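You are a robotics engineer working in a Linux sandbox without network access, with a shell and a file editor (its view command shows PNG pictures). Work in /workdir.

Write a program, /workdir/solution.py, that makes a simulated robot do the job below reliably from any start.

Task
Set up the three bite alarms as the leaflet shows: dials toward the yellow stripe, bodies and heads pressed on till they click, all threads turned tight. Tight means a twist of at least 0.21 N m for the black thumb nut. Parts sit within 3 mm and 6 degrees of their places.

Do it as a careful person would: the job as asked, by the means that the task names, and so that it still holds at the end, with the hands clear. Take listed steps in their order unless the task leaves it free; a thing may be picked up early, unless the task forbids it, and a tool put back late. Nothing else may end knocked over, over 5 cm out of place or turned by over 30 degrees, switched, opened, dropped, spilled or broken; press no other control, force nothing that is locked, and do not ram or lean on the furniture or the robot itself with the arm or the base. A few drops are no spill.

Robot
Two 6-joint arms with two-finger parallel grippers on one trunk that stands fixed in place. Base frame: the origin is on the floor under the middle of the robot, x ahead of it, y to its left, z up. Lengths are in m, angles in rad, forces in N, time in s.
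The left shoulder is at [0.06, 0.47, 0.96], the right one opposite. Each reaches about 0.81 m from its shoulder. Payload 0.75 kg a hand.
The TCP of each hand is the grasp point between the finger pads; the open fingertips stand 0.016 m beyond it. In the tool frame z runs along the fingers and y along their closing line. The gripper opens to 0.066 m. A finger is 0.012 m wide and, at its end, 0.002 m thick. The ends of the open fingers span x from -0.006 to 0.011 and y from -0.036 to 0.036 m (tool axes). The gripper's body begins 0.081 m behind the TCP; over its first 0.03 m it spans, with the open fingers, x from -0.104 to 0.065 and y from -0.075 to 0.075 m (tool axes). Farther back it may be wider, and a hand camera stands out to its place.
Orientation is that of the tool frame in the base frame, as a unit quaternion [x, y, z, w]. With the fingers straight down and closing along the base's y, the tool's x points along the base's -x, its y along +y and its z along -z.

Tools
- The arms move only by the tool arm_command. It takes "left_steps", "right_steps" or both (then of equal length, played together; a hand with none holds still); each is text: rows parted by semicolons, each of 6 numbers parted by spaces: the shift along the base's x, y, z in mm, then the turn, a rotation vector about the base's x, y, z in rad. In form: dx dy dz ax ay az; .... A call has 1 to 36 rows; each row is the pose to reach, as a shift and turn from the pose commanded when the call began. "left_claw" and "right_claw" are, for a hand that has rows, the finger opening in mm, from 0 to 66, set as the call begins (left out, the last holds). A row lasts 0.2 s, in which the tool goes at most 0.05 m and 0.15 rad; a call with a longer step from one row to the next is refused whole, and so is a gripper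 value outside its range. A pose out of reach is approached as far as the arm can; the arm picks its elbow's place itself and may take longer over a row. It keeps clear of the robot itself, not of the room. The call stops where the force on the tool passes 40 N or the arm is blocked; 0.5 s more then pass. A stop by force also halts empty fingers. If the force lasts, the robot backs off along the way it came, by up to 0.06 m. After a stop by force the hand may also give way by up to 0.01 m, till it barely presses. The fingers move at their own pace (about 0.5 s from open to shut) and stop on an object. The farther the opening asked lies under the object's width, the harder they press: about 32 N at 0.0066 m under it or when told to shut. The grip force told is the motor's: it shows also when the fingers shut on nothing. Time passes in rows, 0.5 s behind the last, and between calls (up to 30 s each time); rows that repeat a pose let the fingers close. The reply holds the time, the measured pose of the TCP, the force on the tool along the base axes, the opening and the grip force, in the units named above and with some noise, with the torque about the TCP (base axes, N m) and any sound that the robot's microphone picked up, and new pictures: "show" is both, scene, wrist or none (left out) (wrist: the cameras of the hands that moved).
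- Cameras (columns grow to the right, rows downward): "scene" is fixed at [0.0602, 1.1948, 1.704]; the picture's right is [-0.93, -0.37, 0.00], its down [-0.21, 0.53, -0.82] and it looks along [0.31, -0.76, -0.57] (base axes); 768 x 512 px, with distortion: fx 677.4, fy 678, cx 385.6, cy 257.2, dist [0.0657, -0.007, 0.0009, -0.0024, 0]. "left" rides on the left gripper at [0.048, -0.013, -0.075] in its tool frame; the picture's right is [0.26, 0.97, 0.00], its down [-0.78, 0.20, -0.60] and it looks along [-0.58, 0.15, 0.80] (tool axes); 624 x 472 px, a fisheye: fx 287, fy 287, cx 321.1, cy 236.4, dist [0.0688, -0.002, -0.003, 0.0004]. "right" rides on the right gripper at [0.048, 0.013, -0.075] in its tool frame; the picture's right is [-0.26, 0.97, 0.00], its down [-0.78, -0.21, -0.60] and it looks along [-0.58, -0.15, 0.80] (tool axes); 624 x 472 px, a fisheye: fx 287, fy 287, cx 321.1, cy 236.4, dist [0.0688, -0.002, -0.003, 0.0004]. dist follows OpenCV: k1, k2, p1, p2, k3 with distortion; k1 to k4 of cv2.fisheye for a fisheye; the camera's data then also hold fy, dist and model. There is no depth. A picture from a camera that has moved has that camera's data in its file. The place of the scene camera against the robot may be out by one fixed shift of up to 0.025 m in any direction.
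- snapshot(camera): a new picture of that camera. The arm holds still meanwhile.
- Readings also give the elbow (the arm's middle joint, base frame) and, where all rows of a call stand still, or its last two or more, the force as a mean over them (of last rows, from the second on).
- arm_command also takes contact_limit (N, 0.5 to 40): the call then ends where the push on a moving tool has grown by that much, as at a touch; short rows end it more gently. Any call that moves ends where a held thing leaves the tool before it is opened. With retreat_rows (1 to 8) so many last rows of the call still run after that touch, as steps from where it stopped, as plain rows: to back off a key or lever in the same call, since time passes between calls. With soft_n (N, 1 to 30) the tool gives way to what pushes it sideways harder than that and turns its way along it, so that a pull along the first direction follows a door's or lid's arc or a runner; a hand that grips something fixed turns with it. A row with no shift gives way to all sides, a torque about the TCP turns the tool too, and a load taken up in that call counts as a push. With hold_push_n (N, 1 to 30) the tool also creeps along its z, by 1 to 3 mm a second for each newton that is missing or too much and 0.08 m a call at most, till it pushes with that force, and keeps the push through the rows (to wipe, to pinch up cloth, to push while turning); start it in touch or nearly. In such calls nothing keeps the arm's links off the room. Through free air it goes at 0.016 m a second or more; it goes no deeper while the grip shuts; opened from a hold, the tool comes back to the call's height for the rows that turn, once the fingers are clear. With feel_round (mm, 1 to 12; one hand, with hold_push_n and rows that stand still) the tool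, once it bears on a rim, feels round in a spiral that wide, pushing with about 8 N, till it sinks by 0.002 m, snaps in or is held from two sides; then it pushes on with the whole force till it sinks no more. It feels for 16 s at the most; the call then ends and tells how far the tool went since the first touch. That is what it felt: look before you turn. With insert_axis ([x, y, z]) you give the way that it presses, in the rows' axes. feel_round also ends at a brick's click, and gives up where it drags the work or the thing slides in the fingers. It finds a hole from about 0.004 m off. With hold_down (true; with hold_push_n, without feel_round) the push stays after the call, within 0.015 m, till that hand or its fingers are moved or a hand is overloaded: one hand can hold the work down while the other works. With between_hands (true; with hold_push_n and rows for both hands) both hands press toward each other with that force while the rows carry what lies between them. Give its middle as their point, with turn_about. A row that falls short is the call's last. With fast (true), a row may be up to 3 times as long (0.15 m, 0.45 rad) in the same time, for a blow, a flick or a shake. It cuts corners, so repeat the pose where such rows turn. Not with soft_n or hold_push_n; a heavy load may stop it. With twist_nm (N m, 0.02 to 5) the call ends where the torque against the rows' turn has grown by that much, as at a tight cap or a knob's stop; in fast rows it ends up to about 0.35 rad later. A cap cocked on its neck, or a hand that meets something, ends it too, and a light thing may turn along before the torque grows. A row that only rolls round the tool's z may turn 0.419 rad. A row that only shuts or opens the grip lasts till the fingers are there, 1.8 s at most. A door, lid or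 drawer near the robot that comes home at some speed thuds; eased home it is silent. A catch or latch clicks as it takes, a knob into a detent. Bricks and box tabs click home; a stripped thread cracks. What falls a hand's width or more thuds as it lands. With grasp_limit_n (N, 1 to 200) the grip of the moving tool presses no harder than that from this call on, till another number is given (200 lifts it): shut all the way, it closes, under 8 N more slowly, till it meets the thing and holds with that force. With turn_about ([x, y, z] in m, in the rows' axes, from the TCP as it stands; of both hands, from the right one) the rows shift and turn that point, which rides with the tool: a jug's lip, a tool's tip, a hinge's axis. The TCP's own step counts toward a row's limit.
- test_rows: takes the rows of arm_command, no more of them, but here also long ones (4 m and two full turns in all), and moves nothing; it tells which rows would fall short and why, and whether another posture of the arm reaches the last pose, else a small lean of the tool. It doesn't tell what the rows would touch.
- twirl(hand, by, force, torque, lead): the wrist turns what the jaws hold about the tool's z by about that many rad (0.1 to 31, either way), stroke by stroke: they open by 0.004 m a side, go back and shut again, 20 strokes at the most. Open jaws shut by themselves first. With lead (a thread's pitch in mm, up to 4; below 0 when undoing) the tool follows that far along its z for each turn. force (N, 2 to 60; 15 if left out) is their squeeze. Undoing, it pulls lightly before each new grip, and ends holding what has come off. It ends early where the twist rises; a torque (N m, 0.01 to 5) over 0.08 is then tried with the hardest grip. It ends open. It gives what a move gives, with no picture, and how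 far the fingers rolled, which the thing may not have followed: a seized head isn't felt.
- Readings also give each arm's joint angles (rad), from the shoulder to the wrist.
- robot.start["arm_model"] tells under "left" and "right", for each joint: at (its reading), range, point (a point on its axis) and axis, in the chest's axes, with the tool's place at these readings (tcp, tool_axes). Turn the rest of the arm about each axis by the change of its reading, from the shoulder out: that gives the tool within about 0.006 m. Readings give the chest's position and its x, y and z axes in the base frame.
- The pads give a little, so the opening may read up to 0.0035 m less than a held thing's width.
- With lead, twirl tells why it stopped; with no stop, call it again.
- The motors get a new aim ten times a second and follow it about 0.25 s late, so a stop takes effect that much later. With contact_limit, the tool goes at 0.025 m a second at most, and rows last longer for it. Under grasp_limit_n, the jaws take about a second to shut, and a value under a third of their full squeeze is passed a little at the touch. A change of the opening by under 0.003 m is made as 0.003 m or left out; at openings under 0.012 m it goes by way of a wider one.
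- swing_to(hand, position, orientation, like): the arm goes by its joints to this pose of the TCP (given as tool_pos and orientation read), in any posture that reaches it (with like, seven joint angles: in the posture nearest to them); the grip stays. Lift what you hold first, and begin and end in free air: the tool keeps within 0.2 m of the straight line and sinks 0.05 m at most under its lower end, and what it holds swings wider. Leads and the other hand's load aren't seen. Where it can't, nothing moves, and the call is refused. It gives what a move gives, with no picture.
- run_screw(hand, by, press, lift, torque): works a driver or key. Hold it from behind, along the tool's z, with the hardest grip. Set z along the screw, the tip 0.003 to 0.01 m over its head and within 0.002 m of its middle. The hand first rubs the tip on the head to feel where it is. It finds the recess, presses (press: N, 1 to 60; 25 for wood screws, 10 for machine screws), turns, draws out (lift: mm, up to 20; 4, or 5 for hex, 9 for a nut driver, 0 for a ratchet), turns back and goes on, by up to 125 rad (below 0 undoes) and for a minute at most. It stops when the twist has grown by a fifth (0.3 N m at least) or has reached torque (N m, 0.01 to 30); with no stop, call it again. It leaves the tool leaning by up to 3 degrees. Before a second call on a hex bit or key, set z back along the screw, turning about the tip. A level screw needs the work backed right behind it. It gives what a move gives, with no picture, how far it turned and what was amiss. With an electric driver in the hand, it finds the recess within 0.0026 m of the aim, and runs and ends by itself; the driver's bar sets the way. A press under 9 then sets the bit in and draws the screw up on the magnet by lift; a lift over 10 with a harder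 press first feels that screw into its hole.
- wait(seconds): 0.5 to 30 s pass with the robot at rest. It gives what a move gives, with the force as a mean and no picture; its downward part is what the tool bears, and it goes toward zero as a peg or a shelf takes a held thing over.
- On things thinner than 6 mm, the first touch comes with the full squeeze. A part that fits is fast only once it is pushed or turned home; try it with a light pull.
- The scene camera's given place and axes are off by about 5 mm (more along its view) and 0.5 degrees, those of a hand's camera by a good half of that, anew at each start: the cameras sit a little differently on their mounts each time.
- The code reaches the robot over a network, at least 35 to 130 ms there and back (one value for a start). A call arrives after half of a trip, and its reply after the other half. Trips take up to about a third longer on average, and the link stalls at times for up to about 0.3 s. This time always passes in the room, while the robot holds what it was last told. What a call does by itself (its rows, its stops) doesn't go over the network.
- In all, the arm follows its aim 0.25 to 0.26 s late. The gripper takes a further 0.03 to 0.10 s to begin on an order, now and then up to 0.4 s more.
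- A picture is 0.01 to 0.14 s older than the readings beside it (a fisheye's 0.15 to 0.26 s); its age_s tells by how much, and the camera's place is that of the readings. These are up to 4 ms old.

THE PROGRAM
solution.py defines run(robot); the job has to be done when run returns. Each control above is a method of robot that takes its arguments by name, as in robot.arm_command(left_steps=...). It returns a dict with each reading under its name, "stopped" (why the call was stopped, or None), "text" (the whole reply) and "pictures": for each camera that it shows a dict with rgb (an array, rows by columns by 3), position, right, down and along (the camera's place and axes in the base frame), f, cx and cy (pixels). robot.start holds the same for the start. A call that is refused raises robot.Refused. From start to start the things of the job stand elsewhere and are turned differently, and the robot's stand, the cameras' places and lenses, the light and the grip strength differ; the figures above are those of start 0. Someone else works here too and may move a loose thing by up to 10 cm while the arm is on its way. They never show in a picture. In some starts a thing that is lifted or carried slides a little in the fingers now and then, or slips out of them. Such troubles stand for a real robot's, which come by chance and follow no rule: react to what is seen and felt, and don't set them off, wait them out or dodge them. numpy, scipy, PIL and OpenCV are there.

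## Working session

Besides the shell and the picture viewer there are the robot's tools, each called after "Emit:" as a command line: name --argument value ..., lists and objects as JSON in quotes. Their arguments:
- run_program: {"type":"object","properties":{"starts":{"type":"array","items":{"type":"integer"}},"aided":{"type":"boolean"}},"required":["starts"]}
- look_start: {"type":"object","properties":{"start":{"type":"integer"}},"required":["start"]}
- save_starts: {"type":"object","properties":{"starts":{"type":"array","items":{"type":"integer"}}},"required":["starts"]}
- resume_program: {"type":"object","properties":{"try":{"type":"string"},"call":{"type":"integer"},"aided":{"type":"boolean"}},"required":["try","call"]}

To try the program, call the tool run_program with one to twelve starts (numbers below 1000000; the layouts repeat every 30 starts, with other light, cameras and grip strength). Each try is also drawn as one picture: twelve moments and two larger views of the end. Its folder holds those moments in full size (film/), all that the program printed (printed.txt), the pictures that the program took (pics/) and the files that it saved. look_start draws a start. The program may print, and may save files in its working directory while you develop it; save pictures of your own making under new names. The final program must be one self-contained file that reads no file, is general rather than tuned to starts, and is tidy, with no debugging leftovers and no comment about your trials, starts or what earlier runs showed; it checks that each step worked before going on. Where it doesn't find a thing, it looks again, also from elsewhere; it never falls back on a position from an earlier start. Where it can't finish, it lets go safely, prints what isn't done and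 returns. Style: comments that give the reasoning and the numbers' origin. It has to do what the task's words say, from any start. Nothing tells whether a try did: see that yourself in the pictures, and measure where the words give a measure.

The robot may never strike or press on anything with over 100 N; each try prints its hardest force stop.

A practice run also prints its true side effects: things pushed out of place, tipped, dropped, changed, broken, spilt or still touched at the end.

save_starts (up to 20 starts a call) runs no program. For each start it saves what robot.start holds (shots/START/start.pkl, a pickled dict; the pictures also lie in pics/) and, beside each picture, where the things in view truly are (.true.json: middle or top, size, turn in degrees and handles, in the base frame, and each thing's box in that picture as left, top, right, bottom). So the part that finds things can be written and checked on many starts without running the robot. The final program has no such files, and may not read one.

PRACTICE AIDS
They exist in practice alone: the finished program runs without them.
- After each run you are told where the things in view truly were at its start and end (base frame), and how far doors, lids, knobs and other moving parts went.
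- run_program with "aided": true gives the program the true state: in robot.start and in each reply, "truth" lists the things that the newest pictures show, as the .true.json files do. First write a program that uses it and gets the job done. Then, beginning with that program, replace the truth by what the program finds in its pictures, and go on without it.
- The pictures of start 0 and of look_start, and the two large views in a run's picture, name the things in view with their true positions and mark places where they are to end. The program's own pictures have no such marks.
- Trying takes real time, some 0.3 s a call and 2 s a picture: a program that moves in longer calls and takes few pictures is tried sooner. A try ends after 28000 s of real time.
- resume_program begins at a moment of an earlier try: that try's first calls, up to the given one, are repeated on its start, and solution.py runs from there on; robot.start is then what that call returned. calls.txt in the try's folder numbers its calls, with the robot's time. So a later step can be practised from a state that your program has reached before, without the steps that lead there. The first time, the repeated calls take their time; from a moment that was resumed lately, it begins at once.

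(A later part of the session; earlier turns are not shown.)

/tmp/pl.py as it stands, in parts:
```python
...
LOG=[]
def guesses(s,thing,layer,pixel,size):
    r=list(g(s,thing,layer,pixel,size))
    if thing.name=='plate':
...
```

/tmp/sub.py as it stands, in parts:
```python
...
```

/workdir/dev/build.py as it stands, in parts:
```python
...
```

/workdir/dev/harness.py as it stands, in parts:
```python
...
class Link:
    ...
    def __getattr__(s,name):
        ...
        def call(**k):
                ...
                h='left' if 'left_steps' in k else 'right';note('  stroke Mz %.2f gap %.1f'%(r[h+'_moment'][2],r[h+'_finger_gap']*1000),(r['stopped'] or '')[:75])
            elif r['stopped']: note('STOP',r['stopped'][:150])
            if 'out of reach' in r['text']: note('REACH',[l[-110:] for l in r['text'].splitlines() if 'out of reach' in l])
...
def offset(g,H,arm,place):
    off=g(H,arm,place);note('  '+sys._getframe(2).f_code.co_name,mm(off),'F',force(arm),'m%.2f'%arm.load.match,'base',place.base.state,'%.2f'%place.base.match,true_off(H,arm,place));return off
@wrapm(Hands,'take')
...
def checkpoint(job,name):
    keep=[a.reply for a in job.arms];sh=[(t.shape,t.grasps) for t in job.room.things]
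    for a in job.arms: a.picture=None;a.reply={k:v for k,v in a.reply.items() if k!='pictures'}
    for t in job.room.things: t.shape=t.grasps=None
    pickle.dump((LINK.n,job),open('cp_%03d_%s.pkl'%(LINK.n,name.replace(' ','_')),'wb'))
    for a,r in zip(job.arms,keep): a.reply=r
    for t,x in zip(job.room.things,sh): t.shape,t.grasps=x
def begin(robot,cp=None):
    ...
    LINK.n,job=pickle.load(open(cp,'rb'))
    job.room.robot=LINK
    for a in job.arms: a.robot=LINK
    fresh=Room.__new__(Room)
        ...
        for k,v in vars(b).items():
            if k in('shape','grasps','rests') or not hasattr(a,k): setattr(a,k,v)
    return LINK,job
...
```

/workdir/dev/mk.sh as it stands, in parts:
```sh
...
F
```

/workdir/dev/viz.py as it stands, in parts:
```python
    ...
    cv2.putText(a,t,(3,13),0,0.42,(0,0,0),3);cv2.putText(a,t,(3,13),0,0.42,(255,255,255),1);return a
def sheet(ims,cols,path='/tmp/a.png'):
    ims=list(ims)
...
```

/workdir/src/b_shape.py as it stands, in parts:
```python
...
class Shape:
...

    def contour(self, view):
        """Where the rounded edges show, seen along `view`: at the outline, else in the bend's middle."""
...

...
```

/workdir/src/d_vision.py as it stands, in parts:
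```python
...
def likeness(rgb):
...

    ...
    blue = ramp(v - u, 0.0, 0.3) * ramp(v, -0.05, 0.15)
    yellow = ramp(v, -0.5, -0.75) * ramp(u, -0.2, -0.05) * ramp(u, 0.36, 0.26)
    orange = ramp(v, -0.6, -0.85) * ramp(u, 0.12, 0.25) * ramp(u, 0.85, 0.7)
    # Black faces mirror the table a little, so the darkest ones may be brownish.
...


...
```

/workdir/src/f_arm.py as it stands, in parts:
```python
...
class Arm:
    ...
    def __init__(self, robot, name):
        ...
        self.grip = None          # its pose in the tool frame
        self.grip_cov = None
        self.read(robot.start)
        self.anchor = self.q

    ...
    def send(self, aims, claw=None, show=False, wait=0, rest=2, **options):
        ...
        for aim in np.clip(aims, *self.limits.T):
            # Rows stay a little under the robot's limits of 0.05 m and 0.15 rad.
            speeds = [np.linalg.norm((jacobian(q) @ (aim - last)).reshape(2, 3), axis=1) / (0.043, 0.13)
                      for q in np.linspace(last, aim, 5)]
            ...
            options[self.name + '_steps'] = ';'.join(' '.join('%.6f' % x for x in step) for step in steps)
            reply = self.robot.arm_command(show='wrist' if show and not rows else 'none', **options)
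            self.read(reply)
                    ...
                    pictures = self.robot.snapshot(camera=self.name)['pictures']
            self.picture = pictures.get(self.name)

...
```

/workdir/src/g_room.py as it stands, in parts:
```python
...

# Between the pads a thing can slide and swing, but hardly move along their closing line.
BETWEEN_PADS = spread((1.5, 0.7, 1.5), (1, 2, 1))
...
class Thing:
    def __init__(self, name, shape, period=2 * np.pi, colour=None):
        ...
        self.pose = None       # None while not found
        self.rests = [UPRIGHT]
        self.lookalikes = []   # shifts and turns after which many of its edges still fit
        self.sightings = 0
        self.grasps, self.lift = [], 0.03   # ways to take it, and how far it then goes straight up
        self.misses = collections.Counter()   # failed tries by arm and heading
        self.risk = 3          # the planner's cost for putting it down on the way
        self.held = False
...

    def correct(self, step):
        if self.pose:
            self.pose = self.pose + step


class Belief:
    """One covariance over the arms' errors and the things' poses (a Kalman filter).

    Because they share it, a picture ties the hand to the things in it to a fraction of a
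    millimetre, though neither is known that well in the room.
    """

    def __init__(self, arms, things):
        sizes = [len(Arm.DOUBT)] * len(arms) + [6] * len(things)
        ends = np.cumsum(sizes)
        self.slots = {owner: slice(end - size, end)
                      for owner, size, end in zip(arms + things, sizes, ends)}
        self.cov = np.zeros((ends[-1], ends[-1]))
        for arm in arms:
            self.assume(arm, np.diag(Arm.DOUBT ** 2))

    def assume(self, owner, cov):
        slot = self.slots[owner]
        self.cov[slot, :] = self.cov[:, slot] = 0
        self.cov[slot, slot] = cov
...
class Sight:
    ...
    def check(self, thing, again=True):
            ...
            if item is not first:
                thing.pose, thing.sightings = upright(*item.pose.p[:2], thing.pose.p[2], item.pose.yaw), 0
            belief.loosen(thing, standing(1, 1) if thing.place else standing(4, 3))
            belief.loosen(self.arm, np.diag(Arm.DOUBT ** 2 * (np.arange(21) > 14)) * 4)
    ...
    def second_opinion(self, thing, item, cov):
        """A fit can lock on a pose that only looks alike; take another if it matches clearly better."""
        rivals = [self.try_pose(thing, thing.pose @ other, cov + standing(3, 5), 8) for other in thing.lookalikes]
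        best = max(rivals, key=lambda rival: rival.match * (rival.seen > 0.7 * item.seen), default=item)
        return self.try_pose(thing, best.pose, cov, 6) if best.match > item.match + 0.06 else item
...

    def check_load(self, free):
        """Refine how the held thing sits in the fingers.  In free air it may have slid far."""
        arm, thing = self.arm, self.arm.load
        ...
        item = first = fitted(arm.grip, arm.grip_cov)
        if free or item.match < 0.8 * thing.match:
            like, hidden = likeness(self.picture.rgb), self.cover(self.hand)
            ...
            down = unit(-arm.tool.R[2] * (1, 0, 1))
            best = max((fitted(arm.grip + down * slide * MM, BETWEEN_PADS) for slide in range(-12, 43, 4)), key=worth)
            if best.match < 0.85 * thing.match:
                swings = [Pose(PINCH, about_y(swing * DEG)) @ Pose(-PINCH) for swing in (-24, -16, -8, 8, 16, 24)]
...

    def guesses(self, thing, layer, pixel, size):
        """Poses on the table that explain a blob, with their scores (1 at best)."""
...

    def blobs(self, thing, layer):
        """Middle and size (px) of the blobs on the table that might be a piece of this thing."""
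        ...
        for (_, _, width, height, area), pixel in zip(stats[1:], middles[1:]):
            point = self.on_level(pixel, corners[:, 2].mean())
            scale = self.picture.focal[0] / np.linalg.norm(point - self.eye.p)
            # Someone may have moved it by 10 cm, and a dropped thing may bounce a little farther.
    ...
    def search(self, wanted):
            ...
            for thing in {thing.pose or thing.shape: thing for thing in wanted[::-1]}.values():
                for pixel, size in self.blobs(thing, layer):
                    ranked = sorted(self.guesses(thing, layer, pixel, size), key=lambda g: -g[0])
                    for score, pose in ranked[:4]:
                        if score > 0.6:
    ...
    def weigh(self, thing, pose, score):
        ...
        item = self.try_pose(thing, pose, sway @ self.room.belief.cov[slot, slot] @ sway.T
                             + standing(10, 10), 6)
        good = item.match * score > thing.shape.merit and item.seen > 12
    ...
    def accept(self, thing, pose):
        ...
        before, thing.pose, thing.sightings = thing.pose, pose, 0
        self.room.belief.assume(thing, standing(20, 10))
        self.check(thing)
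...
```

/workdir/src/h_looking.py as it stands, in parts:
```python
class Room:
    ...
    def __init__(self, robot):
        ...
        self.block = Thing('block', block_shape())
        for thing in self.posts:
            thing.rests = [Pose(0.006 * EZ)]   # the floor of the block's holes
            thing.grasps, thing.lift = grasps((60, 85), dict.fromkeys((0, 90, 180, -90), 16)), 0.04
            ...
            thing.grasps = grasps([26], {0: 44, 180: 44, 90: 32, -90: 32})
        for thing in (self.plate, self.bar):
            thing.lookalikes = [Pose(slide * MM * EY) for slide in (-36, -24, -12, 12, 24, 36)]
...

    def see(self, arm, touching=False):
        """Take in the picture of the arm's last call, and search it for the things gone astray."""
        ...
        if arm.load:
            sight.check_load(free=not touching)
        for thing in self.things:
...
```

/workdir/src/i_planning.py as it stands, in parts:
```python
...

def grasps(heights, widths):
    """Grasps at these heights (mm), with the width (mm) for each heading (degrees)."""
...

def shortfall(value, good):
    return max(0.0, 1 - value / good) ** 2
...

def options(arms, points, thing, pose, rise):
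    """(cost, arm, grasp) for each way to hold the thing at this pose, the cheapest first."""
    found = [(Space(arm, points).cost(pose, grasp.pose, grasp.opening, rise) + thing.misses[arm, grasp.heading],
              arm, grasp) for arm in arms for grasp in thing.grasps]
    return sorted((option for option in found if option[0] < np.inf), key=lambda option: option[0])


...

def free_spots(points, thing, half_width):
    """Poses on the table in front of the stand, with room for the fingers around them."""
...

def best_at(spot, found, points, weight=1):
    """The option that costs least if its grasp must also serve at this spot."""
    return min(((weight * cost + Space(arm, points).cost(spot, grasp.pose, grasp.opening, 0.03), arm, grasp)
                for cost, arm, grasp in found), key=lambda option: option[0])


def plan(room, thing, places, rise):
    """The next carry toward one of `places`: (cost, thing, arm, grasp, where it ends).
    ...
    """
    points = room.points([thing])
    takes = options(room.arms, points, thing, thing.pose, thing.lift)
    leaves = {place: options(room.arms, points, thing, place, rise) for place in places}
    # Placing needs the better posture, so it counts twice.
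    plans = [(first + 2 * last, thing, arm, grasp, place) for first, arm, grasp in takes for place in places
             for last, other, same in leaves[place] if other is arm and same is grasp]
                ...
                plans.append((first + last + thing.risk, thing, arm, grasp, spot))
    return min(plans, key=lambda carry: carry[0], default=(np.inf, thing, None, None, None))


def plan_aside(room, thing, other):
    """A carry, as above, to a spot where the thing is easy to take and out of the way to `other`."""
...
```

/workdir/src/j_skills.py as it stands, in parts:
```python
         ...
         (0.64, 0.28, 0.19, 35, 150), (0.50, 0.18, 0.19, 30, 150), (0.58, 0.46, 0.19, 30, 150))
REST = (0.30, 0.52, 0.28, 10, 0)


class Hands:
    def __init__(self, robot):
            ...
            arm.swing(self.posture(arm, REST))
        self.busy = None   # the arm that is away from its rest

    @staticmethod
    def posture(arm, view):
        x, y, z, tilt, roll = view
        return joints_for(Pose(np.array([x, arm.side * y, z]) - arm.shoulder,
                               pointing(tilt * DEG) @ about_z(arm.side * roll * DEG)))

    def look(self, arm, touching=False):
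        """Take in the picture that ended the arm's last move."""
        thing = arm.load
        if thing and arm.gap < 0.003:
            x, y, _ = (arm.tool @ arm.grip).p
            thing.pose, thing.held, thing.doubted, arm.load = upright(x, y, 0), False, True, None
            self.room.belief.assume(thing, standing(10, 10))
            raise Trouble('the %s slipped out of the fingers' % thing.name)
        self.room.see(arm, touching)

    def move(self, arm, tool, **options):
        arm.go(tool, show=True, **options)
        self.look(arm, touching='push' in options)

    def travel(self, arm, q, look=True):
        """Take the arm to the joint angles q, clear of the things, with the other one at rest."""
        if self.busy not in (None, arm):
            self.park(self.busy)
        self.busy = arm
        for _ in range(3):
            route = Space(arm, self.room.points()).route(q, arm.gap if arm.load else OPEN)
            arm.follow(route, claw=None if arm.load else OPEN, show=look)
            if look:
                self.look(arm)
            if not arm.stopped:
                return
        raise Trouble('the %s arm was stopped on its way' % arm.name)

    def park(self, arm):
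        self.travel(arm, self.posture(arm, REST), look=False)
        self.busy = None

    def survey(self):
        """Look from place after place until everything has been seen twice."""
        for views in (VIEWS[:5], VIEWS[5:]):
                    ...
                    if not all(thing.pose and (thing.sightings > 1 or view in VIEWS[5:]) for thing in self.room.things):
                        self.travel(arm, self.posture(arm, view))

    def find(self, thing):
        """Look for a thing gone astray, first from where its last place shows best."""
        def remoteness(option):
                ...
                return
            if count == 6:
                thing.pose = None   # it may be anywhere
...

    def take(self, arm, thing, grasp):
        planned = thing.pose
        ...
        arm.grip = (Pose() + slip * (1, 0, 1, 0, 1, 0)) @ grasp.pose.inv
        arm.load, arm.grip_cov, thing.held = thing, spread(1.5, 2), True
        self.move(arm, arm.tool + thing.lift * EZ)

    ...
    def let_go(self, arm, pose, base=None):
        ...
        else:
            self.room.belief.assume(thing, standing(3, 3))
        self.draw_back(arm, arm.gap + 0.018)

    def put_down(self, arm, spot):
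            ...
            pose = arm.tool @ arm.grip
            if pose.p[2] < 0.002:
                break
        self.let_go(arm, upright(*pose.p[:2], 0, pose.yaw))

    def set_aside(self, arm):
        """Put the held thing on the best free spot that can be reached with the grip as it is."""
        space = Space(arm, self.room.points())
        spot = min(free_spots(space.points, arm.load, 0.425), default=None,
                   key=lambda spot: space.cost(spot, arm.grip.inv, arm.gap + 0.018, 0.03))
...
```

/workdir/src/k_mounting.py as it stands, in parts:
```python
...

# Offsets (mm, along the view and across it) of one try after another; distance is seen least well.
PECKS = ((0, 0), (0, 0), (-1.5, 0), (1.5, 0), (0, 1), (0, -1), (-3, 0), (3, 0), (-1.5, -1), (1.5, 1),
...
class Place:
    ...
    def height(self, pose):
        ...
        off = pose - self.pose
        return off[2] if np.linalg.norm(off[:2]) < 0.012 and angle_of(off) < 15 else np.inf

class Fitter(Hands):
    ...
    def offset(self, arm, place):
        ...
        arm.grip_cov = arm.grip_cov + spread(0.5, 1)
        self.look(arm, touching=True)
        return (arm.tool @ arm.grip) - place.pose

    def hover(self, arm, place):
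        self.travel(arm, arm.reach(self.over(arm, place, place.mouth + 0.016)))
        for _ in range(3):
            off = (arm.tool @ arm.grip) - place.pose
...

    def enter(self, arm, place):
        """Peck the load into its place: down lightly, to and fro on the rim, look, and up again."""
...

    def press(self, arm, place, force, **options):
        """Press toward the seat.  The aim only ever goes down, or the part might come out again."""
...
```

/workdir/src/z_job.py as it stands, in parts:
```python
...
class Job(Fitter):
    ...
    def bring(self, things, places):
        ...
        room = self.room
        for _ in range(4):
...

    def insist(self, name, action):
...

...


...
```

```bash
cd /workdir; export OMP_NUM_THREADS=1; PYTHONPATH=/tmp python - <<'E'
from sub import sub
sub('b_shape.py',
('''    def contour(self, view):''','''    def rests(self):
        """The poses in which it can lie on the table: on its foot, its four sides and its top."""
        tips = [0 * EX, EX, -EX, EY, -EY, 2 * EY]
        return [Pose(-(self.cloud @ R[2]).min() * EZ, R) for R in (turn(tip * np.pi / 2) for tip in tips)]

    def contour(self, view):'''))
sub('g_room.py',
('''# Between the pads''','''# One that has fallen may also lean on the plate's edge or on a dial.
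FALLEN = spread((0, 0, 3), (4, 4, 0))
# Between the pads'''),
('''        self.rests = [UPRIGHT]
''','''        self.rests = [UPRIGHT]   # how it may stand on the table
'''),
('''    def correct(self, step):
        if self.pose:
            self.pose = self.pose + step
''','''    def correct(self, step):
        if self.pose:
            self.pose = self.pose + step

    def tumble(self):
        """From now on it may lie any way up."""
        self.rests = self.shape.rests()

    @property
    def tumbled(self):
        return len(self.rests) > 1

    @property
    def lying(self):
        return self.pose.lean > 0.5

    def play(self, shift_mm, turn_deg):
        return standing(shift_mm, turn_deg) + FALLEN * self.tumbled

    def settled(self, pose):
        """The nearest pose in which it rests on the table."""
        rest = max(self.rests, key=lambda rest: rest.R[2] @ pose.R[2])
        return upright(*pose.p[:2], 0, (pose @ rest.inv).yaw) @ rest
'''),
('''thing.pose, thing.sightings = upright(*item.pose.p[:2], thing.pose.p[2], item.pose.yaw), 0
            belief.loosen(thing, standing(1, 1) if thing.place else standing(4, 3))''',
'''thing.pose, thing.sightings = thing.settled(item.pose), 0
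            belief.loosen(thing, standing(1, 1) if thing.place else thing.play(4, 3))'''),
('''        rivals = [self.try_pose(thing, thing.pose @ other, cov + standing(3, 5), 8) for other in thing.lookalikes]
''','''        poses = [thing.pose @ other for other in thing.lookalikes]
        if thing.tumbled:
            flipped = thing.pose @ Pose(2 * thing.shape.middle[2] * EZ, turn(np.pi * EX))
            poses = [thing.settled(pose) for pose in poses + [flipped]]
        rivals = [self.try_pose(thing, pose, cov + standing(3, 5), 8) for pose in poses]
'''),
('''    def check_load(self, free):
        """Refine how the held thing sits in the fingers.  In free air it may have slid far."""''',
'''    def check_load(self, floor):
        """Refine how the held thing sits in the fingers.  It may have slid down as far as `floor`."""'''),
('''        if free or item.match < 0.8 * thing.match:''','''        fall = max(((arm.tool @ arm.grip) @ thing.shape.cloud)[:, 2].min() - floor, 0)
        if fall > 0.008 or item.match < 0.8 * thing.match:'''),
('''            best = max((fitted(arm.grip + down * slide * MM, BETWEEN_PADS) for slide in range(-12, 43, 4)), key=worth)
''','''            slides = np.arange(-0.012, min(fall, 0.04) + 0.003, 0.004)
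            best = max((fitted(arm.grip + down * slide, BETWEEN_PADS) for slide in slides), key=worth)
'''),
(('''    def guesses(self, thing, layer, pixel, size):''','''    def blobs(self'''),
'''    def guesses(self, thing, rest, layer, pixel, size):
        """Poses on the table that explain a blob, with their scores (1 at best)."""
        shape = thing.shape
        span = np.arange(-size, size + 1, 2)
        shifts = np.stack(np.meshgrid(span, span), -1).reshape(-1, 2)
        anchor = rest @ shape.blobs[0][1].mean(0)
        period = thing.period if abs(rest.R[2, 2]) > 0.5 else 2 * np.pi
        # Steps of yaw that move the shape's far end by 5 mm.
        for yaw in np.arange(0, period, 0.005 / np.linalg.norm((rest.R @ (shape.high - shape.middle))[:2])):
            def placed(where):
                return Pose(self.on_level(where, anchor[2]) - about_z(yaw) @ anchor, about_z(yaw)) @ rest

            votes = 0
            for paints, pixels, weight in self.probes(shape, placed(pixel)):
                cells = np.clip(pixels.round().astype(int) + shifts[:, None], 0,
                                np.array(self.picture.rgb.shape[1::-1]) - 1)
                votes += weight * layer(paints)[cells[..., 1], cells[..., 0]].sum(1)
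            yield votes.max(), placed(pixel + shifts[votes.argmax()])

'''),
('''            point = self.on_level(pixel, corners[:, 2].mean())
''','''            point = self.on_level(pixel, np.mean([(rest @ corners)[:, 2] for rest in thing.rests]))
'''),
('''                for pixel, size in self.blobs(thing, layer):
                    ranked = sorted(self.guesses(thing, layer, pixel, size), key=lambda g: -g[0])
''','''                for (pixel, size), rest in itertools.product(self.blobs(thing, layer), thing.rests):
                    ranked = sorted(self.guesses(thing, rest, layer, pixel, size), key=lambda g: -g[0])
'''),
('''                             + standing(10, 10), 6)''','''                             + thing.play(10, 10), 6)'''),
('''self.room.belief.assume(thing, standing(20, 10))''','''self.room.belief.assume(thing, thing.play(20, 10))'''),
)
sub('h_looking.py',
('''    def see(self, arm, touching=False):''','''    def see(self, arm, floor=0.0):'''),
('''sight.check_load(free=not touching)''','''sight.check_load(floor)'''),
)
sub('f_arm.py',
('''(0.043, 0.13)''','''(0.036, 0.13)'''),
('''            # Rows stay a little under the robot's limits of 0.05 m and 0.15 rad.''',
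 '''            # Rows stay under the robot's limits of 0.05 m and 0.15 rad; speed also shows as force.'''),
(('''            reply = self.robot.arm_command(show=''','''            self.picture = pictures.get'''),
'''            feeling = 'feel_round' in options
            reply = self.robot.arm_command(show='wrist' if show and not rows and not feeling else 'none', **options)
            self.read(reply)
            self.aim, self.stopped, pictures = batch[-1], reply['stopped'], reply['pictures']
            if self.stopped or feeling or 'out of reach' in reply['text']:
                # The robot has changed the commanded pose, and rows count from there.
                self.aim, self.stopped = self.q, None if feeling else self.stopped or 'out of reach'
                self.swing(self.neutral)
                if show:
                    pictures = self.robot.snapshot(camera=self.name)['pictures']
'''))
E
python dev/build.py; python dev/survey.py 021_start1{0,1,2,3,4,5,6,7,8,9} 020_start{0,1,2,3,4,5,6,7,8,9} | cut -c1-200
```

```text
021_start10 19 looks 15s plate [-4.  7.] 1 | red body [-7.  6.] 1 | green body [-7.  8.] 1 | red head [-7. 11.] 1 | green head [-6.  7.] 1 | blue head [-7.  7.] 1
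021_start11 18 looks 12s plate [-1. -0.] 0
021_start12 18 looks 10s plate [-1. -2.] 0
021_start13 16 looks 10s plate [3. 8.] 0 | bar [3. 8.] 0 | green body [0. 9.] 0 | blue body [1. 8.] 2 | red head [1. 9.] 0 | green head [2. 8.] -0 | blue head [ 1. 10.] -0 | post [5. 8.] -0 | post [5.
021_start14 17 looks 11s plate [2. 4.] 0
021_start15 21 looks 11s plate [0. 1.] 0 | ?bar [-0.  1.] -0Traceback (most recent call last):
  File "/workdir/dev/survey.py", line 34, in <module>
    if tag!='-v': survey(tag,'-v' in sys.argv)
                  ~~~~~~^^^^^^^^^^^^^^^^^^^^^^
  File "/workdir/dev/survey.py", line 21, in survey
    T=truths(log)+[dict(name='plate',centre=[.59,.05 if R.plate.pose.p[1]<.075 else .1,0],yaw=-90)];out=[];used=set()
                                                        ^^^^^^^^^^^^^^
AttributeError: 'NoneType' object has no attribute 'p'
```

```bash
cd /workdir; export OMP_NUM_THREADS=1; sed -i 's/def guesses(s,thing,layer,pixel,size)/def guesses(s,thing,rest,layer,pixel,size)/; s/g(s,thing,layer/g(s,thing,rest,layer/' /tmp/pl.py; python /tmp/pl.py 021_start16 021_start11; cd dev; python - <<'E'
from view import *
run,log,PM=getrun('021_start16');l=log['looks'][0];pic=Picture(picdata(PM[l['n']]),l['balance'])
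like=likeness(pic.rgb)[...,PAINTS.index('yellow')]
im=np.r_[np.clip(pic.rgb,0,255),np.repeat(like[...,None]*255,3,2)].astype(np.uint8)
a=im[:472][::-1,::-1][230:340,220:460];b=im[472:][::-1,::-1][230:340,220:460]
Image.fromarray(np.r_[a,b]).resize((960,880),0).save('/tmp/a.png')
E
```

```text
021_start16 [0.53 uv 0.12 -1.08] [0.55 uv 0.12 -1.08] [0.60 uv 0.28 -1.81] [0.70 uv 0.25 -1.50] w0.70*0.24 w0.69*0.57 w0.69*0.56 w0.69*0.56 [0.60 uv 0.28 -1.81]
021_start11 [0.67 uv 0.15 -1.37] w0.67*0.29 w0.66*0.51 w0.63*0.29 w0.62*0.53 [0.66 uv 0.15 -1.37] w0.66*0.29 w0.65*0.51 w0.65*0.51
```

View /tmp/a.png

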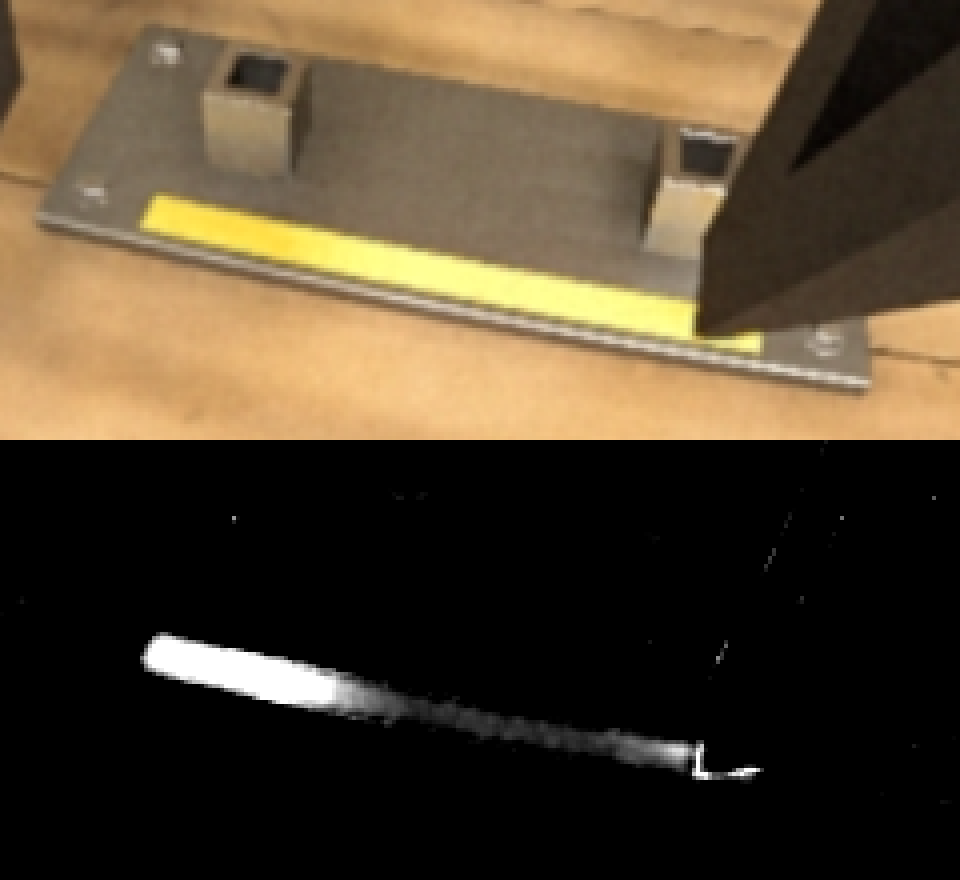

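```bash
cd /workdir; export OMP_NUM_THREADS=1; PYTHONPATH=/tmp python - <<'E'
from sub import sub
sub('d_vision.py',("    yellow = ramp(v, -0.5, -0.75) * ramp(u, -0.2, -0.05) * ramp(u, 0.36, 0.26)\n",
"    # Glare pales the stripe to the wood's v, but it stays less red.\n    yellow = ramp(v + 1.6 * u, -0.22, -0.4) * ramp(u, -0.2, -0.08) * ramp(u, 0.38, 0.3)\n"))
E
python dev/build.py; python /tmp/pl.py 021_start1{0,1,2,3,4,5,6,7,8,9} 020_start{0,1,2,3,4,5,6,7,8,9} | cut -c1-130
```

```text
021_start10 [0.96 uv 0.09 -1.14] w0.96*0.64 w0.96*0.32 w0.96*0.37 w0.95*0.80
021_start11 [0.98 uv -0.03 -0.63] w0.98*0.87 w0.98*0.87 w0.98*0.40 w0.98*0.40
021_start12 [0.92 uv 0.12 -1.12] w0.92*0.82 w0.92*0.42 w0.89*0.60 w0.89*0.42
021_start13 [0.94 uv 0.12 -1.05] w0.94*0.40 w0.93*0.77 w0.92*0.58 w0.92*0.35
021_start14 [0.96 uv 0.08 -0.98] w0.96*0.40 w0.96*0.92 w0.96*0.92 w0.96*0.42
021_start15 [1.00 uv 0.20 -1.50] w1.00*0.86 w1.00*0.86 w1.00*0.40 w0.89*0.70
021_start16 [0.94 uv 0.00 -0.55] w0.94*0.90 w0.94*0.38 w0.91*0.33 w0.90*0.90
021_start17 [0.62 uv -0.06 -0.85] w0.62*0.11 w0.62*0.13 [0.99 uv 0.09 -1.23] w0.99*0.37 w0.98*0.86 w0.98*0.40 w0.98*0.86
021_start18 [0.96 uv -0.00 -0.91] w0.96*0.84 w0.96*0.84 w0.96*0.84 w0.96*0.37
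021_start19 [0.92 uv 0.10 -0.93] w0.92*0.87 w0.92*0.87 w0.92*0.39 w0.92*0.36
020_start0 [0.96 uv 0.06 -1.10] w0.96*0.36 w0.95*0.82 w0.93*0.33 w0.93*0.82
020_start1 [0.39 uv -0.02 -0.75] [1.00 uv 0.05 -1.19] w1.00*0.89 w1.00*0.37 w1.00*0.89 w0.98*0.38
020_start2 [1.00 uv 0.01 -0.90] w1.00*0.37 w0.99*0.88 w0.95*0.38 w0.92*0.88
020_start3 [0.90 uv 0.01 -0.83] w0.90*0.82 w0.89*0.81 w0.89*0.39 w0.87*0.53
020_start4 [0.98 uv 0.08 -0.98] w0.98*0.83 w0.98*0.83 w0.97*0.37 w0.96*0.37
020_start5 [0.97 uv 0.01 -0.89] w0.97*0.87 w0.96*0.42 w0.90*0.66 w0.90*0.40
020_start6 [0.96 uv 0.14 -1.15] w0.96*0.85 w0.96*0.40 w0.96*0.85 w0.95*0.85
020_start7 [0.96 uv 0.18 -1.35] w0.96*0.39 w0.96*0.90 w0.92*0.33 w0.90*0.90
020_start8 [0.94 uv 0.12 -0.99] w0.94*0.87 w0.94*0.39 w0.94*0.87 w0.92*0.87
020_start9 [0.94 uv 0.07 -1.43] w0.94*0.65 w0.92*0.82 w0.92*0.37 w0.92*0.85
```

```bash
cd /workdir; export OMP_NUM_THREADS=1; PYTHONPATH=/tmp python - <<'E'
from sub import sub
sub('g_room.py',
('''        self.grasps, self.lift = [], 0.03   # ways to take it, and how far it then goes straight up
''','''        self.grasps, self.lift = [], 0.03   # ways to take it, and how far it then goes straight up
        self.rescues = []      # ways to take it when it has fallen over
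'''))
sub('h_looking.py',
(('''        for thing in self.posts:
            thing.rests''','''        for thing in (self.plate, self.bar):'''),
'''        square = (0, 90, 180, -90)
        for things, heights, widths in (
                (self.posts, (60, 85), dict.fromkeys(square, 16)),
                ([self.bar], [21], {0: 10.5, 180: 10.5}),   # by its middle peg
                (self.nuts, [12.5], dict.fromkeys(range(-90, 91, 15), 30)),
                (self.bodies.values(), (40, 52), {0: 44, 180: 44}),
                (self.batteries, [38], dict(zip(square, (26.2, 17.5) * 2))),
                (self.heads.values(), [26], dict(zip(square, (44, 32) * 2)))):
            for thing in things:
                thing.grasps = grasps(heights, widths, range(10, 71, 5))
                thing.rescues = grasps(heights[-1:], widths, range(-170, 181, 10))
        for thing in self.bodies.values():
            thing.rescues += grasps([53], {90: 33, -90: 33}, range(-170, 181, 10))   # above the dials
        for thing in self.posts:
            thing.rests, thing.lift = [Pose(0.006 * EZ)], 0.04   # in the block's holes
            thing.risk = 8   # standing free, it tips at 8 degrees
'''))
sub('i_planning.py',
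(('def grasps(heights, widths):','def shortfall'),'''def grasps(heights, widths, tilts):
    """Grasps at these heights (mm), with the width (mm) for each heading, at these tilts (degrees)."""
    return [Grasp(height, width, heading, tilt) for height in heights
            for heading, width in widths.items() for tilt in tilts]


'''),
('''    found = [(Space(arm, points).cost(pose, grasp.pose, grasp.opening, rise) + thing.misses[arm, grasp.heading],
              arm, grasp) for arm in arms for grasp in thing.grasps]
''','''    found = [(Space(arm, points).cost(pose, grasp.pose, grasp.opening, rise) + thing.misses[arm, grasp.heading],
              arm, grasp) for arm in arms for grasp in (thing.rescues if pose.lean > 0.5 else thing.grasps)
             if from_above(pose @ grasp.pose)]
'''),
('''def options(arms''','''def from_above(tool):
    """Whether the fingers point down more than level, and close about level."""
    return tool.R[2, 2] < -0.25 and abs(tool.R[2, 1]) < 0.3


def options(arms'''),
(('def free_spots','def best_at'),'''def free_spots(points, thing, half_width, rest=UPRIGHT, yaws=(-25, 0, 25)):
    """Poses on the table in front of the stand, with room for the fingers around them."""
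    rows = np.arange(0.025 - half_width, 0.03 + half_width, 0.05)
    rest = rest + (rest.R @ thing.shape.middle) * (-1, -1, 0)
    for x, y in itertools.product((0.33, 0.38, 0.43, 0.48), rows):
        if np.linalg.norm(points[:, :2] - (x, y), axis=1).min() > min(thing.shape.radius / 2, 0.02) + 0.03:
            for yaw in yaws:
                spot = upright(x, y, 0, yaw * DEG) @ rest
                if thing.shape.distance(spot.inv @ points) > 0.02:
                    yield spot


'''),
('''    points = room.points([thing])
    takes = options(room.arms, points, thing, thing.pose, thing.lift)
    leaves =''','''    points = room.points([thing])
    takes = options(room.arms, points, thing, thing.pose, thing.lift)
    if thing.pose.lean > 0.5:
        return plan_upright(room, thing, takes)
    leaves ='''),
('''    return min(plans, key=lambda carry: carry[0], default=(np.inf, thing, None, None, None))
''','''    return cheapest(plans, thing)
'''),
('''def plan(room''','''def cheapest(carries, thing):
    return min(carries, key=lambda carry: carry[0], default=(np.inf, thing, None, None, None))


def plan(room'''),
('''def plan_aside(''','''def plan_upright(room, thing, takes):
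    """A carry, as above, that stands a fallen thing up, or else lays it where that can be done."""
    points = np.vstack([room.points([thing]), room.finished_stand()])
    plans = []
    for rest in thing.rests[:5]:
        fitting = [option for option in takes if from_above(rest @ option[2].pose)][:12]
        # With these tilts the fingers point down both before and after the thing is stood up.
        later = [(4, arm, grasp) for arm in room.arms for grasp in thing.rescues
                 if grasp.tilt in (40, 60) and from_above(rest @ grasp.pose)]
        spots = free_spots(points, thing, 0.425, rest, range(-180, 180, 30)) if fitting else ()
        for spot in sorted(spots, key=lambda spot: np.linalg.norm(spot.p - thing.pose.p))[:200]:
            cost, arm, grasp = best_at(spot, fitting, points)
            if cost < np.inf:
                rest_of_way = best_at(spot, later, points)[0] if rest.lean else abs(wrap(spot.yaw, thing.period))
                plans.append((cost + rest_of_way, thing, arm, grasp, spot))
    return cheapest(plans, thing)


def plan_aside('''),
('''    return min(((weight * cost + Space(arm, points).cost(spot, grasp.pose, grasp.opening, 0.03), arm, grasp)
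                for cost, arm, grasp in found), key=lambda option: option[0])''',
'''    return min(((weight * cost + Space(arm, points).cost(spot, grasp.pose, grasp.opening, 0.03), arm, grasp)
                for cost, arm, grasp in found), key=lambda option: option[0], default=(np.inf, None, None))'''),
)
sub('g_room.py',('''    @property
    def lying(self):
        return self.pose.lean > 0.5

''',''))
sub('f_arm.py',('''        self.grip_cov = None
''','''        self.grip_cov = None
        self.goal = None          # the place that it is being mounted in
'''))
sub('j_skills.py',
('''        self.busy = None   # the arm that is away from its rest
''','''        self.busy = None     # the arm that is away from its rest
        self.fruitless = 0   # searches that found nothing
'''),
(('''    def look(self, arm, touching=False):''','''    def travel('''),'''    def look(self, arm, floor=0.0):
        """Take in the picture that ended the arm's last move."""
        thing = arm.load
        slipped = thing and arm.gap < 0.003
        if slipped:
            pose = arm.tool @ arm.grip
            thing.tumble()
            thing.held, thing.doubted, thing.sightings, arm.load = False, True, 0, None
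            # Right over its place, it has most likely dropped into it.
            over = arm.goal and arm.goal.height(pose) < np.inf
            thing.pose = arm.goal.pose if over else thing.settled(pose)
            self.room.belief.assume(thing, spread((2, 2, 8), 3) if over else thing.play(10, 10))
        self.room.see(arm, floor)
        if slipped:
            raise Trouble('the %s slipped out of the fingers' % thing.name)

    def move(self, arm, tool, **options):
        arm.go(tool, show=True, **options)
        self.look(arm)

'''),
('''                        self.travel(arm, self.posture(arm, view))

    def find''','''                        self.travel(arm, self.posture(arm, view))
        self.find(self.room.plate)

    def find'''),
(('''            if count == 6:''','''    def take('''),'''            if count == 2 and thing in self.room.loose():
                thing.tumble()   # it may have been knocked over
            if count == 6:
                thing.pose = None   # it may be anywhere
            # Each new search looks from a little elsewhere.
            self.travel(arm, self.posture(arm, np.add(view, (0, (0, 0.04, -0.04)[self.fruitless % 3], 0, 0, 0))))
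        if thing in self.room.astray():
            self.fruitless += 1
            raise Trouble('the %s is nowhere to be seen' % thing.name)

'''),
('''        arm.load, arm.grip_cov, thing.held = thing, spread(1.5, 2), True
''','''        arm.load, arm.grip_cov, arm.goal = thing, spread(1.5, 2), None
        thing.held, thing.rests[0] = True, UPRIGHT
'''),
('''            self.room.belief.assume(thing, standing(3, 3))
''','''            self.room.belief.assume(thing, thing.play(3, 3))
            # One that had fallen may have been taken for the wrong way up.
            thing.sightings *= not thing.tumbled
'''),
('''            if pose.p[2] < 0.002:
                break
        self.let_go(arm, upright(*pose.p[:2], 0, pose.yaw))''','''            if pose.p[2] < spot.p[2] + 0.002:
                break
        self.let_go(arm, arm.load.settled(pose))'''),
(('''        space = Space(arm, self.room.points())
        spot = min''',None),'''        space, thing = Space(arm, self.room.points()), arm.load
        spots = [spot for rest in thing.rests if from_above(rest @ arm.grip.inv)
                 for spot in free_spots(space.points, thing, 0.425, rest, range(-180, 180, 30))]
        cost, spot = min(((space.cost(spot, arm.grip.inv, arm.gap + 0.018, 0.03) + 3 * spot.lean
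                           + abs(wrap(spot.yaw, thing.period)), spot) for spot in spots),
                         key=lambda pair: pair[0], default=(np.inf, None))
        if cost == np.inf:
            raise Trouble('no room to put the %s down' % thing.name)
        self.put_down(arm, spot)
'''))
sub('k_mounting.py',
(('# Offsets (mm, along the view','# N m.'),''),
('''angle_of(off) < 15 else''','''angle_of(off) < 8 else'''),
('''        self.look(arm, touching=True)
''','''        self.look(arm, floor=place.pose.p[2] + place.depth)
'''),
('''    def hover(self, arm, place):
''','''    def hover(self, arm, place):
        arm.goal = place
'''),
(('''    def enter(self, arm, place):''','''    def press('''),'''    @staticmethod
    def peck(arm, rim, top):
        """Down lightly, to and fro on the rim, and a push of 3 N."""
        # Only toward the shoulder and back is the arm stiff enough to slide a thing on the rim.
        outward = unit((arm.tool.p - arm.shoulder) * (1, 1, 0))
        path = [rim + (top + 0.005) * EZ] + [rim + (out * outward + up * EZ) * MM for out, up in (
            (0, 2), (1, -2.5), (-2.5, -3), (0, -3.5))]
        arm.follow([arm.reach(tool) for tool in path], push=3, slow=3, show=True)

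    @staticmethod
    def feel(arm, rim, top):
        """Slower, and harder on the grip, but it also gets past the ledge just inside each mouth."""
        arm.follow([arm.reach(rim + (top + up * MM) * EZ) for up in (5, 1, -1)], slow=2)
        arm.send([arm.aim], show=True, hold_push_n=8, feel_round=4, insert_axis=[0, 0, -1])

    def enter(self, arm, place):
        """Get the load into the mouth of its place.  The fits are closer than the arm's scatter of 1 mm."""
        self.hover(arm, place)
        ahead = unit(arm.tool.R[:, 2] * (1, 1, 0))
        top, bias, error, clicks = place.mouth - place.depth, np.zeros(3), np.zeros(3), arm.clicks
        # The last tries lie off along the view, where the pictures are least sure.
        for far, attempt in [(0, self.peck), *itertools.product((0, 0, -2, 2), (self.peck, self.feel))]:
            shift = far * MM * ahead + error
            attempt(arm, self.over(arm, place, place.depth) + (shift + bias), top)
            off = self.offset(arm, place)
            if arm.clicks > clicks:
                return
            if arm.load.state != 'seen':
                # Something has pushed it askew in the fingers.
                self.move(arm, arm.tool + 0.02 * EZ)
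                if arm.load.state != 'seen':
                    break
                continue
            if place.height(arm.tool @ arm.grip + -error) < place.depth - min(0.0035, place.depth / 3):
                return
            if attempt is self.peck:
                # Where it landed off its aim, the next aim makes up for part of that.
                bias = np.clip(bias + 0.4 * (shift - off[:3]) * (1, 1, 0), -0.003, 0.003)
            # It stands on the rim, so more height than that is an error of distance in the picture.
            top = min(0, place.mouth - place.depth, key=lambda top: abs(place.depth + top - off[2] + error[2]))
            sight = (arm.tool @ arm.grip).p - arm.eye.p
            excess = np.clip(off[2] - place.depth - top - 0.0015, 0, 0.006)
            error = excess * sight / min(sight[2], -0.7 * np.linalg.norm(sight))
        raise Trouble('the %s does not go in' % arm.load.name)

'''))
sub('z_job.py',
('''        for _ in range(4):
            loose''','''        for _ in range(6):
            loose'''),
(('''    def insist(self''',None),'''    def insist(self, name, action):
        for _ in range(6):
            try:
                self.recover()
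                return action()
            except (Trouble, self.room.robot.Refused) as trouble:
                print('%s: %s' % (name, trouble))
        raise Defeat('%s did not work out' % name)

    def inspect(self):
        """A last look at the stand."""
        arm = self.busy
        self.travel(arm, self.posture(arm, FRONT))
        for thing in self.room.things:
            if thing.place and thing.state == 'seen' and thing.place.height(thing.pose) > 0.0045:
                print('The %s may not sit right.' % thing.name)

    def work(self):
        self.insist('survey', self.survey)
        self.insist('making way', self.make_way)
        for name, things, places, fasten in self.steps():
            self.insist(name, lambda: fasten(*self.bring(things, places)))
        self.insist('last look', self.inspect)

    def withdraw(self):
        """Leave with empty hands.  A load that finds no free spot is lowered onto whatever lies under it."""
        try:
            self.insist('withdrawing', lambda: self.busy and self.park(self.busy))
        except Defeat:
            for arm in self.arms:
                if arm.load:
                    arm.go(arm.tool + -(arm.tool @ arm.grip).p[2] * EZ, contact_limit=10)
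                    arm.set_claw(OPEN, 5)
                arm.go(backed(arm.tool))


def run(robot):
    job = Job(robot)
    try:
        job.work()
    except Defeat as defeat:
        left = [thing.name for thing in job.room.things if not thing.place and thing is not job.room.plate]
        print('Not done: %s.  Not mounted: %s.' % (defeat, ', '.join(left) or 'nothing'))
    job.withdraw()
'''))
sub('j_skills.py',('''REST = (0.30, 0.52, 0.28, 10, 0)
''','''REST = (0.30, 0.52, 0.28, 10, 0)
FRONT = (0.45, 0.05, 0.30, 35, 0)   # shows the whole stand
'''))
E
python dev/build.py; cat dev/dry.py dev/fakesim.py | cut -c1-200; cat /tmp/dryall.sh
```

```text
"""Dry run of solution.py on a kinematic stand-in with a perfect eye: python dev/dry.py START [cp]"""
import sys,os,runpy,time
exec(open('/workdir/dev/fakesim.py').read())
CP=len(sys.argv)>2;n=int(sys.argv[1]);true=layout(n);D='/tmp/dry%s'%os.environ.get('D','');os.makedirs(D,exist_ok=True);os.chdir(D);os.system('rm -f %s/*'%D)
def mount(room,arm,data): arm.balance=np.ones(3,np.float32);arm.mount=Pose((.048,0,-.075),np.array([[0,1,0],[-.8,0,-.6],[-.6,0,.8]]).T)
Room.mount_camera=mount
def see(room,arm,touching=False):
    room.block.pose=room.block.pose or true.block.pose
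    for a,b in zip(room.things,true.things):
        if not a.pose: a.pose=b.pose
        a.state,a.match,a.doubted,a.sightings="seen",.8,False,3
        if a.place: a.pose=a.place.pose
Room.see=see
def local(name):
    w=sys._getframe()
    while w and name not in w.f_locals: w=w.f_back
    return w and w.f_locals[name]
class Fake:
    Refused=ValueError
    start=pickle.load(open(f'/workdir/shots/{n}/start.pkl','rb'))
    def __init__(s): s.r=dict(s.start,text='');s.cmd={};s.A={h:Arm(s,h) for h in('left','right')}
    def put(s,h):
        A=s.A[h];q=joints_for(s.cmd[h]);assert q is not None
        q=np.clip(A.q,q-A.lead(q,1),q-A.lead(q,-1));A.q=q
        s.r=dict(s.r,stopped=None,text='');s.r[h+'_joint angles']=np.insert(q*A.signs,2,0);s.r['clock']+=1;return s.r
    def snapshot(s,camera): return s.r
    def swing_to(s,hand,position,orientation,like):
        s.cmd[hand]=Pose(np.array(position)-s.A[hand].shoulder-TABLE*EZ,Rotation.from_quat(orientation).as_matrix());return s.put(hand)
    def arm_command(s,**k):
        h='left' if 'left_steps' in k else 'right';R=np.array([list(map(float,x.split())) for x in k[h+'_steps'].split(';')])*([1e-3]*3+[1]*3)
        P=[s.cmd[h]]+[s.cmd[h]+x for x in R];D=np.array([b-a for a,b in zip(P,P[1:])])
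        assert len(R)<=36 and np.linalg.norm(D[:,:3],axis=1).max()<.05 and np.linalg.norm(D[:,3:],axis=1).max()<.15
        for p in P[1:]: s.cmd[h]=p;s.put(h);s.r['clock']-=.8
        if h+'_claw' in k:
            g=local('grasp');s.r[h+'_finger_gap']=k[h+'_claw']*MM or (g.width-.001 if g else .029)
        r=s.put(h);arm,place=local('arm'),local('place')
        if place and arm.load and (arm.tool_at(s.A[h].q)@arm.grip-place.pose)[2]<0:
            q=s.A[h].q=arm.joints(place.pose@arm.grip.inv);r[h+'_joint angles']=np.insert(q*arm.signs,2,0)
            if local('force')==16 and local('clicks') is not None: r['text']='heard: snap'
        if 'twist_nm' in k and (s.__dict__.__setitem__('k',s.__dict__.get('k',0)+1) or s.k%5 in(4,0)): r['stopped']='torque'
        return r
F=Fake()
if CP:
    import harness;_b=harness.begin
    def begin(robot,cp):
        link,job=_b(robot,cp)
        for a in job.arms: F.cmd[a.name]=linkage(a.aim)[0];F.A[a.name].q=a.q;F.r[a.name+'_joint angles']=np.insert(a.q*a.signs,2,0);F.r[a.name+'_finger_gap']=a.gap
        return link,job
    harness.begin=begin
t0=time.time();runpy.run_path('/workdir/solution.py')['run'](F);print('dry: %.0fs cpu, %.0fs robot'%(time.time()-t0,F.r['clock']))
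"""Planner test on true layouts, no robot."""
import sys,glob,json,pickle,time
sys.path.insert(0,'/workdir/dev')
from prog import *
import prog
def layout(n):
    T={}
    for f in glob.glob(f'/workdir/shots/{n}/pics/*.true.json'):
        for x in json.load(open(f))['things']: T[(x['name'],tuple(x['centre']))]=x
    class R: start=pickle.load(open(f'/workdir/shots/{n}/start.pkl','rb'))
    Room.mount_camera=lambda *a:None
    room=Room(R);T=list(T.values())
    dy=0.05*(n%30 in(13,15));room.plate.pose=upright(.59,.05+dy,0)
    for t,y in zip(room.posts,(-.218,-.282)): t.pose=upright(.61,y+dy,.006)
    for t in room.things:
        if t.pose: continue
        c=[x for x in T if all(w in x['name'] for w in t.name.split())]
        if c: T.remove(c[0]);t.pose=upright(*c[0]['centre'][:2],0,(c[0]['yaw']+90)*DEG)
    room.place_block()
    return room
cd /workdir
for n in "$@"; do echo "$n $(D=$n python dev/dry.py $n 2>&1 | tail -3 | cut -c1-150 | tr '\n' '|') puts $(grep -c '  put' /tmp/dry$n/notes.txt) early: $(sed -n '/== making/,/== left post/p' /tmp/dry$n/notes.txt | grep ' take ' | cut -c10-60 | tr '\n' '|')"; done
```

```bash
cd /workdir; export OMP_NUM_THREADS=1; sed -i 's/def see(room,arm,touching=False)/def see(room,arm,floor=0)/' dev/dry.py
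PYTHONPATH=/tmp python - <<'E'
s=open('/workdir/dev/harness.py').read()
s=s.replace("""    try: job.work()
    except SystemExit: pass
""","""    try:
        _J=prog.Job;prog.Job=lambda robot:job
        prog.run(link)
    except SystemExit: pass
""")
s=s.replace("if k in('shape','grasps','rests') or","if k in('shape','grasps','rescues') or")
s=s.replace("sh=[(t.shape,t.grasps) for","sh=[(t.shape,t.grasps,t.rescues) for").replace("t.shape=t.grasps=None","t.shape=t.grasps=t.rescues=None").replace("t.shape,t.grasps=x","t.shape,t.grasps,t.rescues=x")
s=s.replace("    job.room.robot=LINK\n","    job.room.robot=LINK;job.__dict__.setdefault('fruitless',0)\n")
s=s.replace("note('  '+sys._getframe(2).f_code.co_name,","f=sys._getframe(2);note('  '+f.f_code.co_name,*[f.f_locals['attempt'].__name__] if 'attempt' in f.f_locals else (),")
s=s.replace("elif r['stopped']: note('STOP',r['stopped'][:150])","elif r['stopped'] and 'sank and bears' not in r['stopped']: note('STOP',r['stopped'][:150])")
open('/workdir/dev/harness.py','w').write(s)
E
sed -i 's/(enter|seat|snap) \\\[/(enter|seat|snap)(?: \\w+)? \\[/' dev/pecks.py
cat > dev/x9.py <<'E'
"""drop parts on purpose (practice), then stand them up again"""
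from harness import *
import harness
def drops(robot,count=4):
    link,job=begin(robot);room=job.room;job.insist('survey',job.survey)
    rng=np.random.default_rng(int(abs(robot.start['left_tool_pos'][0]*1e5+robot.start['right_tool_pos'][1]*1e4)))
    kinds=[room.posts,list(room.bodies.values()),list(room.heads.values()),room.batteries,room.nuts]
    try:
      for k in rng.permutation(5)[:count]:
        opts=[(o[0],t,o[1],o[2]) for t in kinds[k] if t not in room.astray() for o in options(job.arms,room.points([t]),t,t.pose,t.lift)[:1]]
        _,thing,arm,grasp=min(opts,key=lambda o:o[0])
        def drop():
            job.take(arm,thing,grasp)
            for _ in range(200):
                p=np.array([rng.uniform(.38,.53),arm.side*rng.uniform(-.1,.3),rng.uniform(.06,.13)])
                tool=Pose(p,pointing(rng.uniform(0,50)*DEG,rng.uniform(-60,60)*DEG));sp=Space(arm,room.points())
                if sp.strain(tool)<3 and sp.clearance(tool,arm.gap,thing)>.03 and np.linalg.norm(room.points()[:,:2]-p[:2],axis=1).min()>.06 and (tool@arm.grip).lean>.4: break
            job.travel(arm,arm.reach(tool));arm.send([arm.neutral],claw=OPEN,rest=8);arm.send([arm.neutral],claw=0,rest=5,show=True)
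            try: job.look(arm)
            except Trouble as t: note('DROPPED',t,(p*1000).round())
        def stand():
            for _ in range(4):
                job.find(thing)
                x=truth(room,thing,thing.pose);note('FOUND',thing.name,((thing.pose@thing.shape.middle)*1000).round(),'up',thing.pose.R[2].round(2),'z',thing.pose.R[:,2].round(2),'m%.2f'%thing.match,x and (x['centre'],x['yaw'],x['tilt']))
                if thing.pose.lean<.5: return
                job.carry(*plan(room,thing,[],0))
            raise Trouble('still lying')
        job.insist('drop %d'%k,drop)
        try: job.insist('stand %d'%k,stand);x=truth(room,thing,thing.pose);print(thing.name,'up',x and x['tilt'])
        except Defeat as d: print(thing.name,d)
    except Exception: note(traceback.format_exc());print(traceback.format_exc()[-400:])
    end()
E
dev/mk.sh; bash /tmp/dryall.sh 4 & bash /tmp/dryall.sh 13; wait
```

```text
13 _pickle.PicklingError: Can't pickle <class 'prog.Job'>: it's not the same object as prog.Job||dry: 0s cpu, 8s robot| puts 0 early: 
4 _pickle.PicklingError: Can't pickle <class 'prog.Job'>: it's not the same object as prog.Job||dry: 0s cpu, 8s robot| puts 0 early: 
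```

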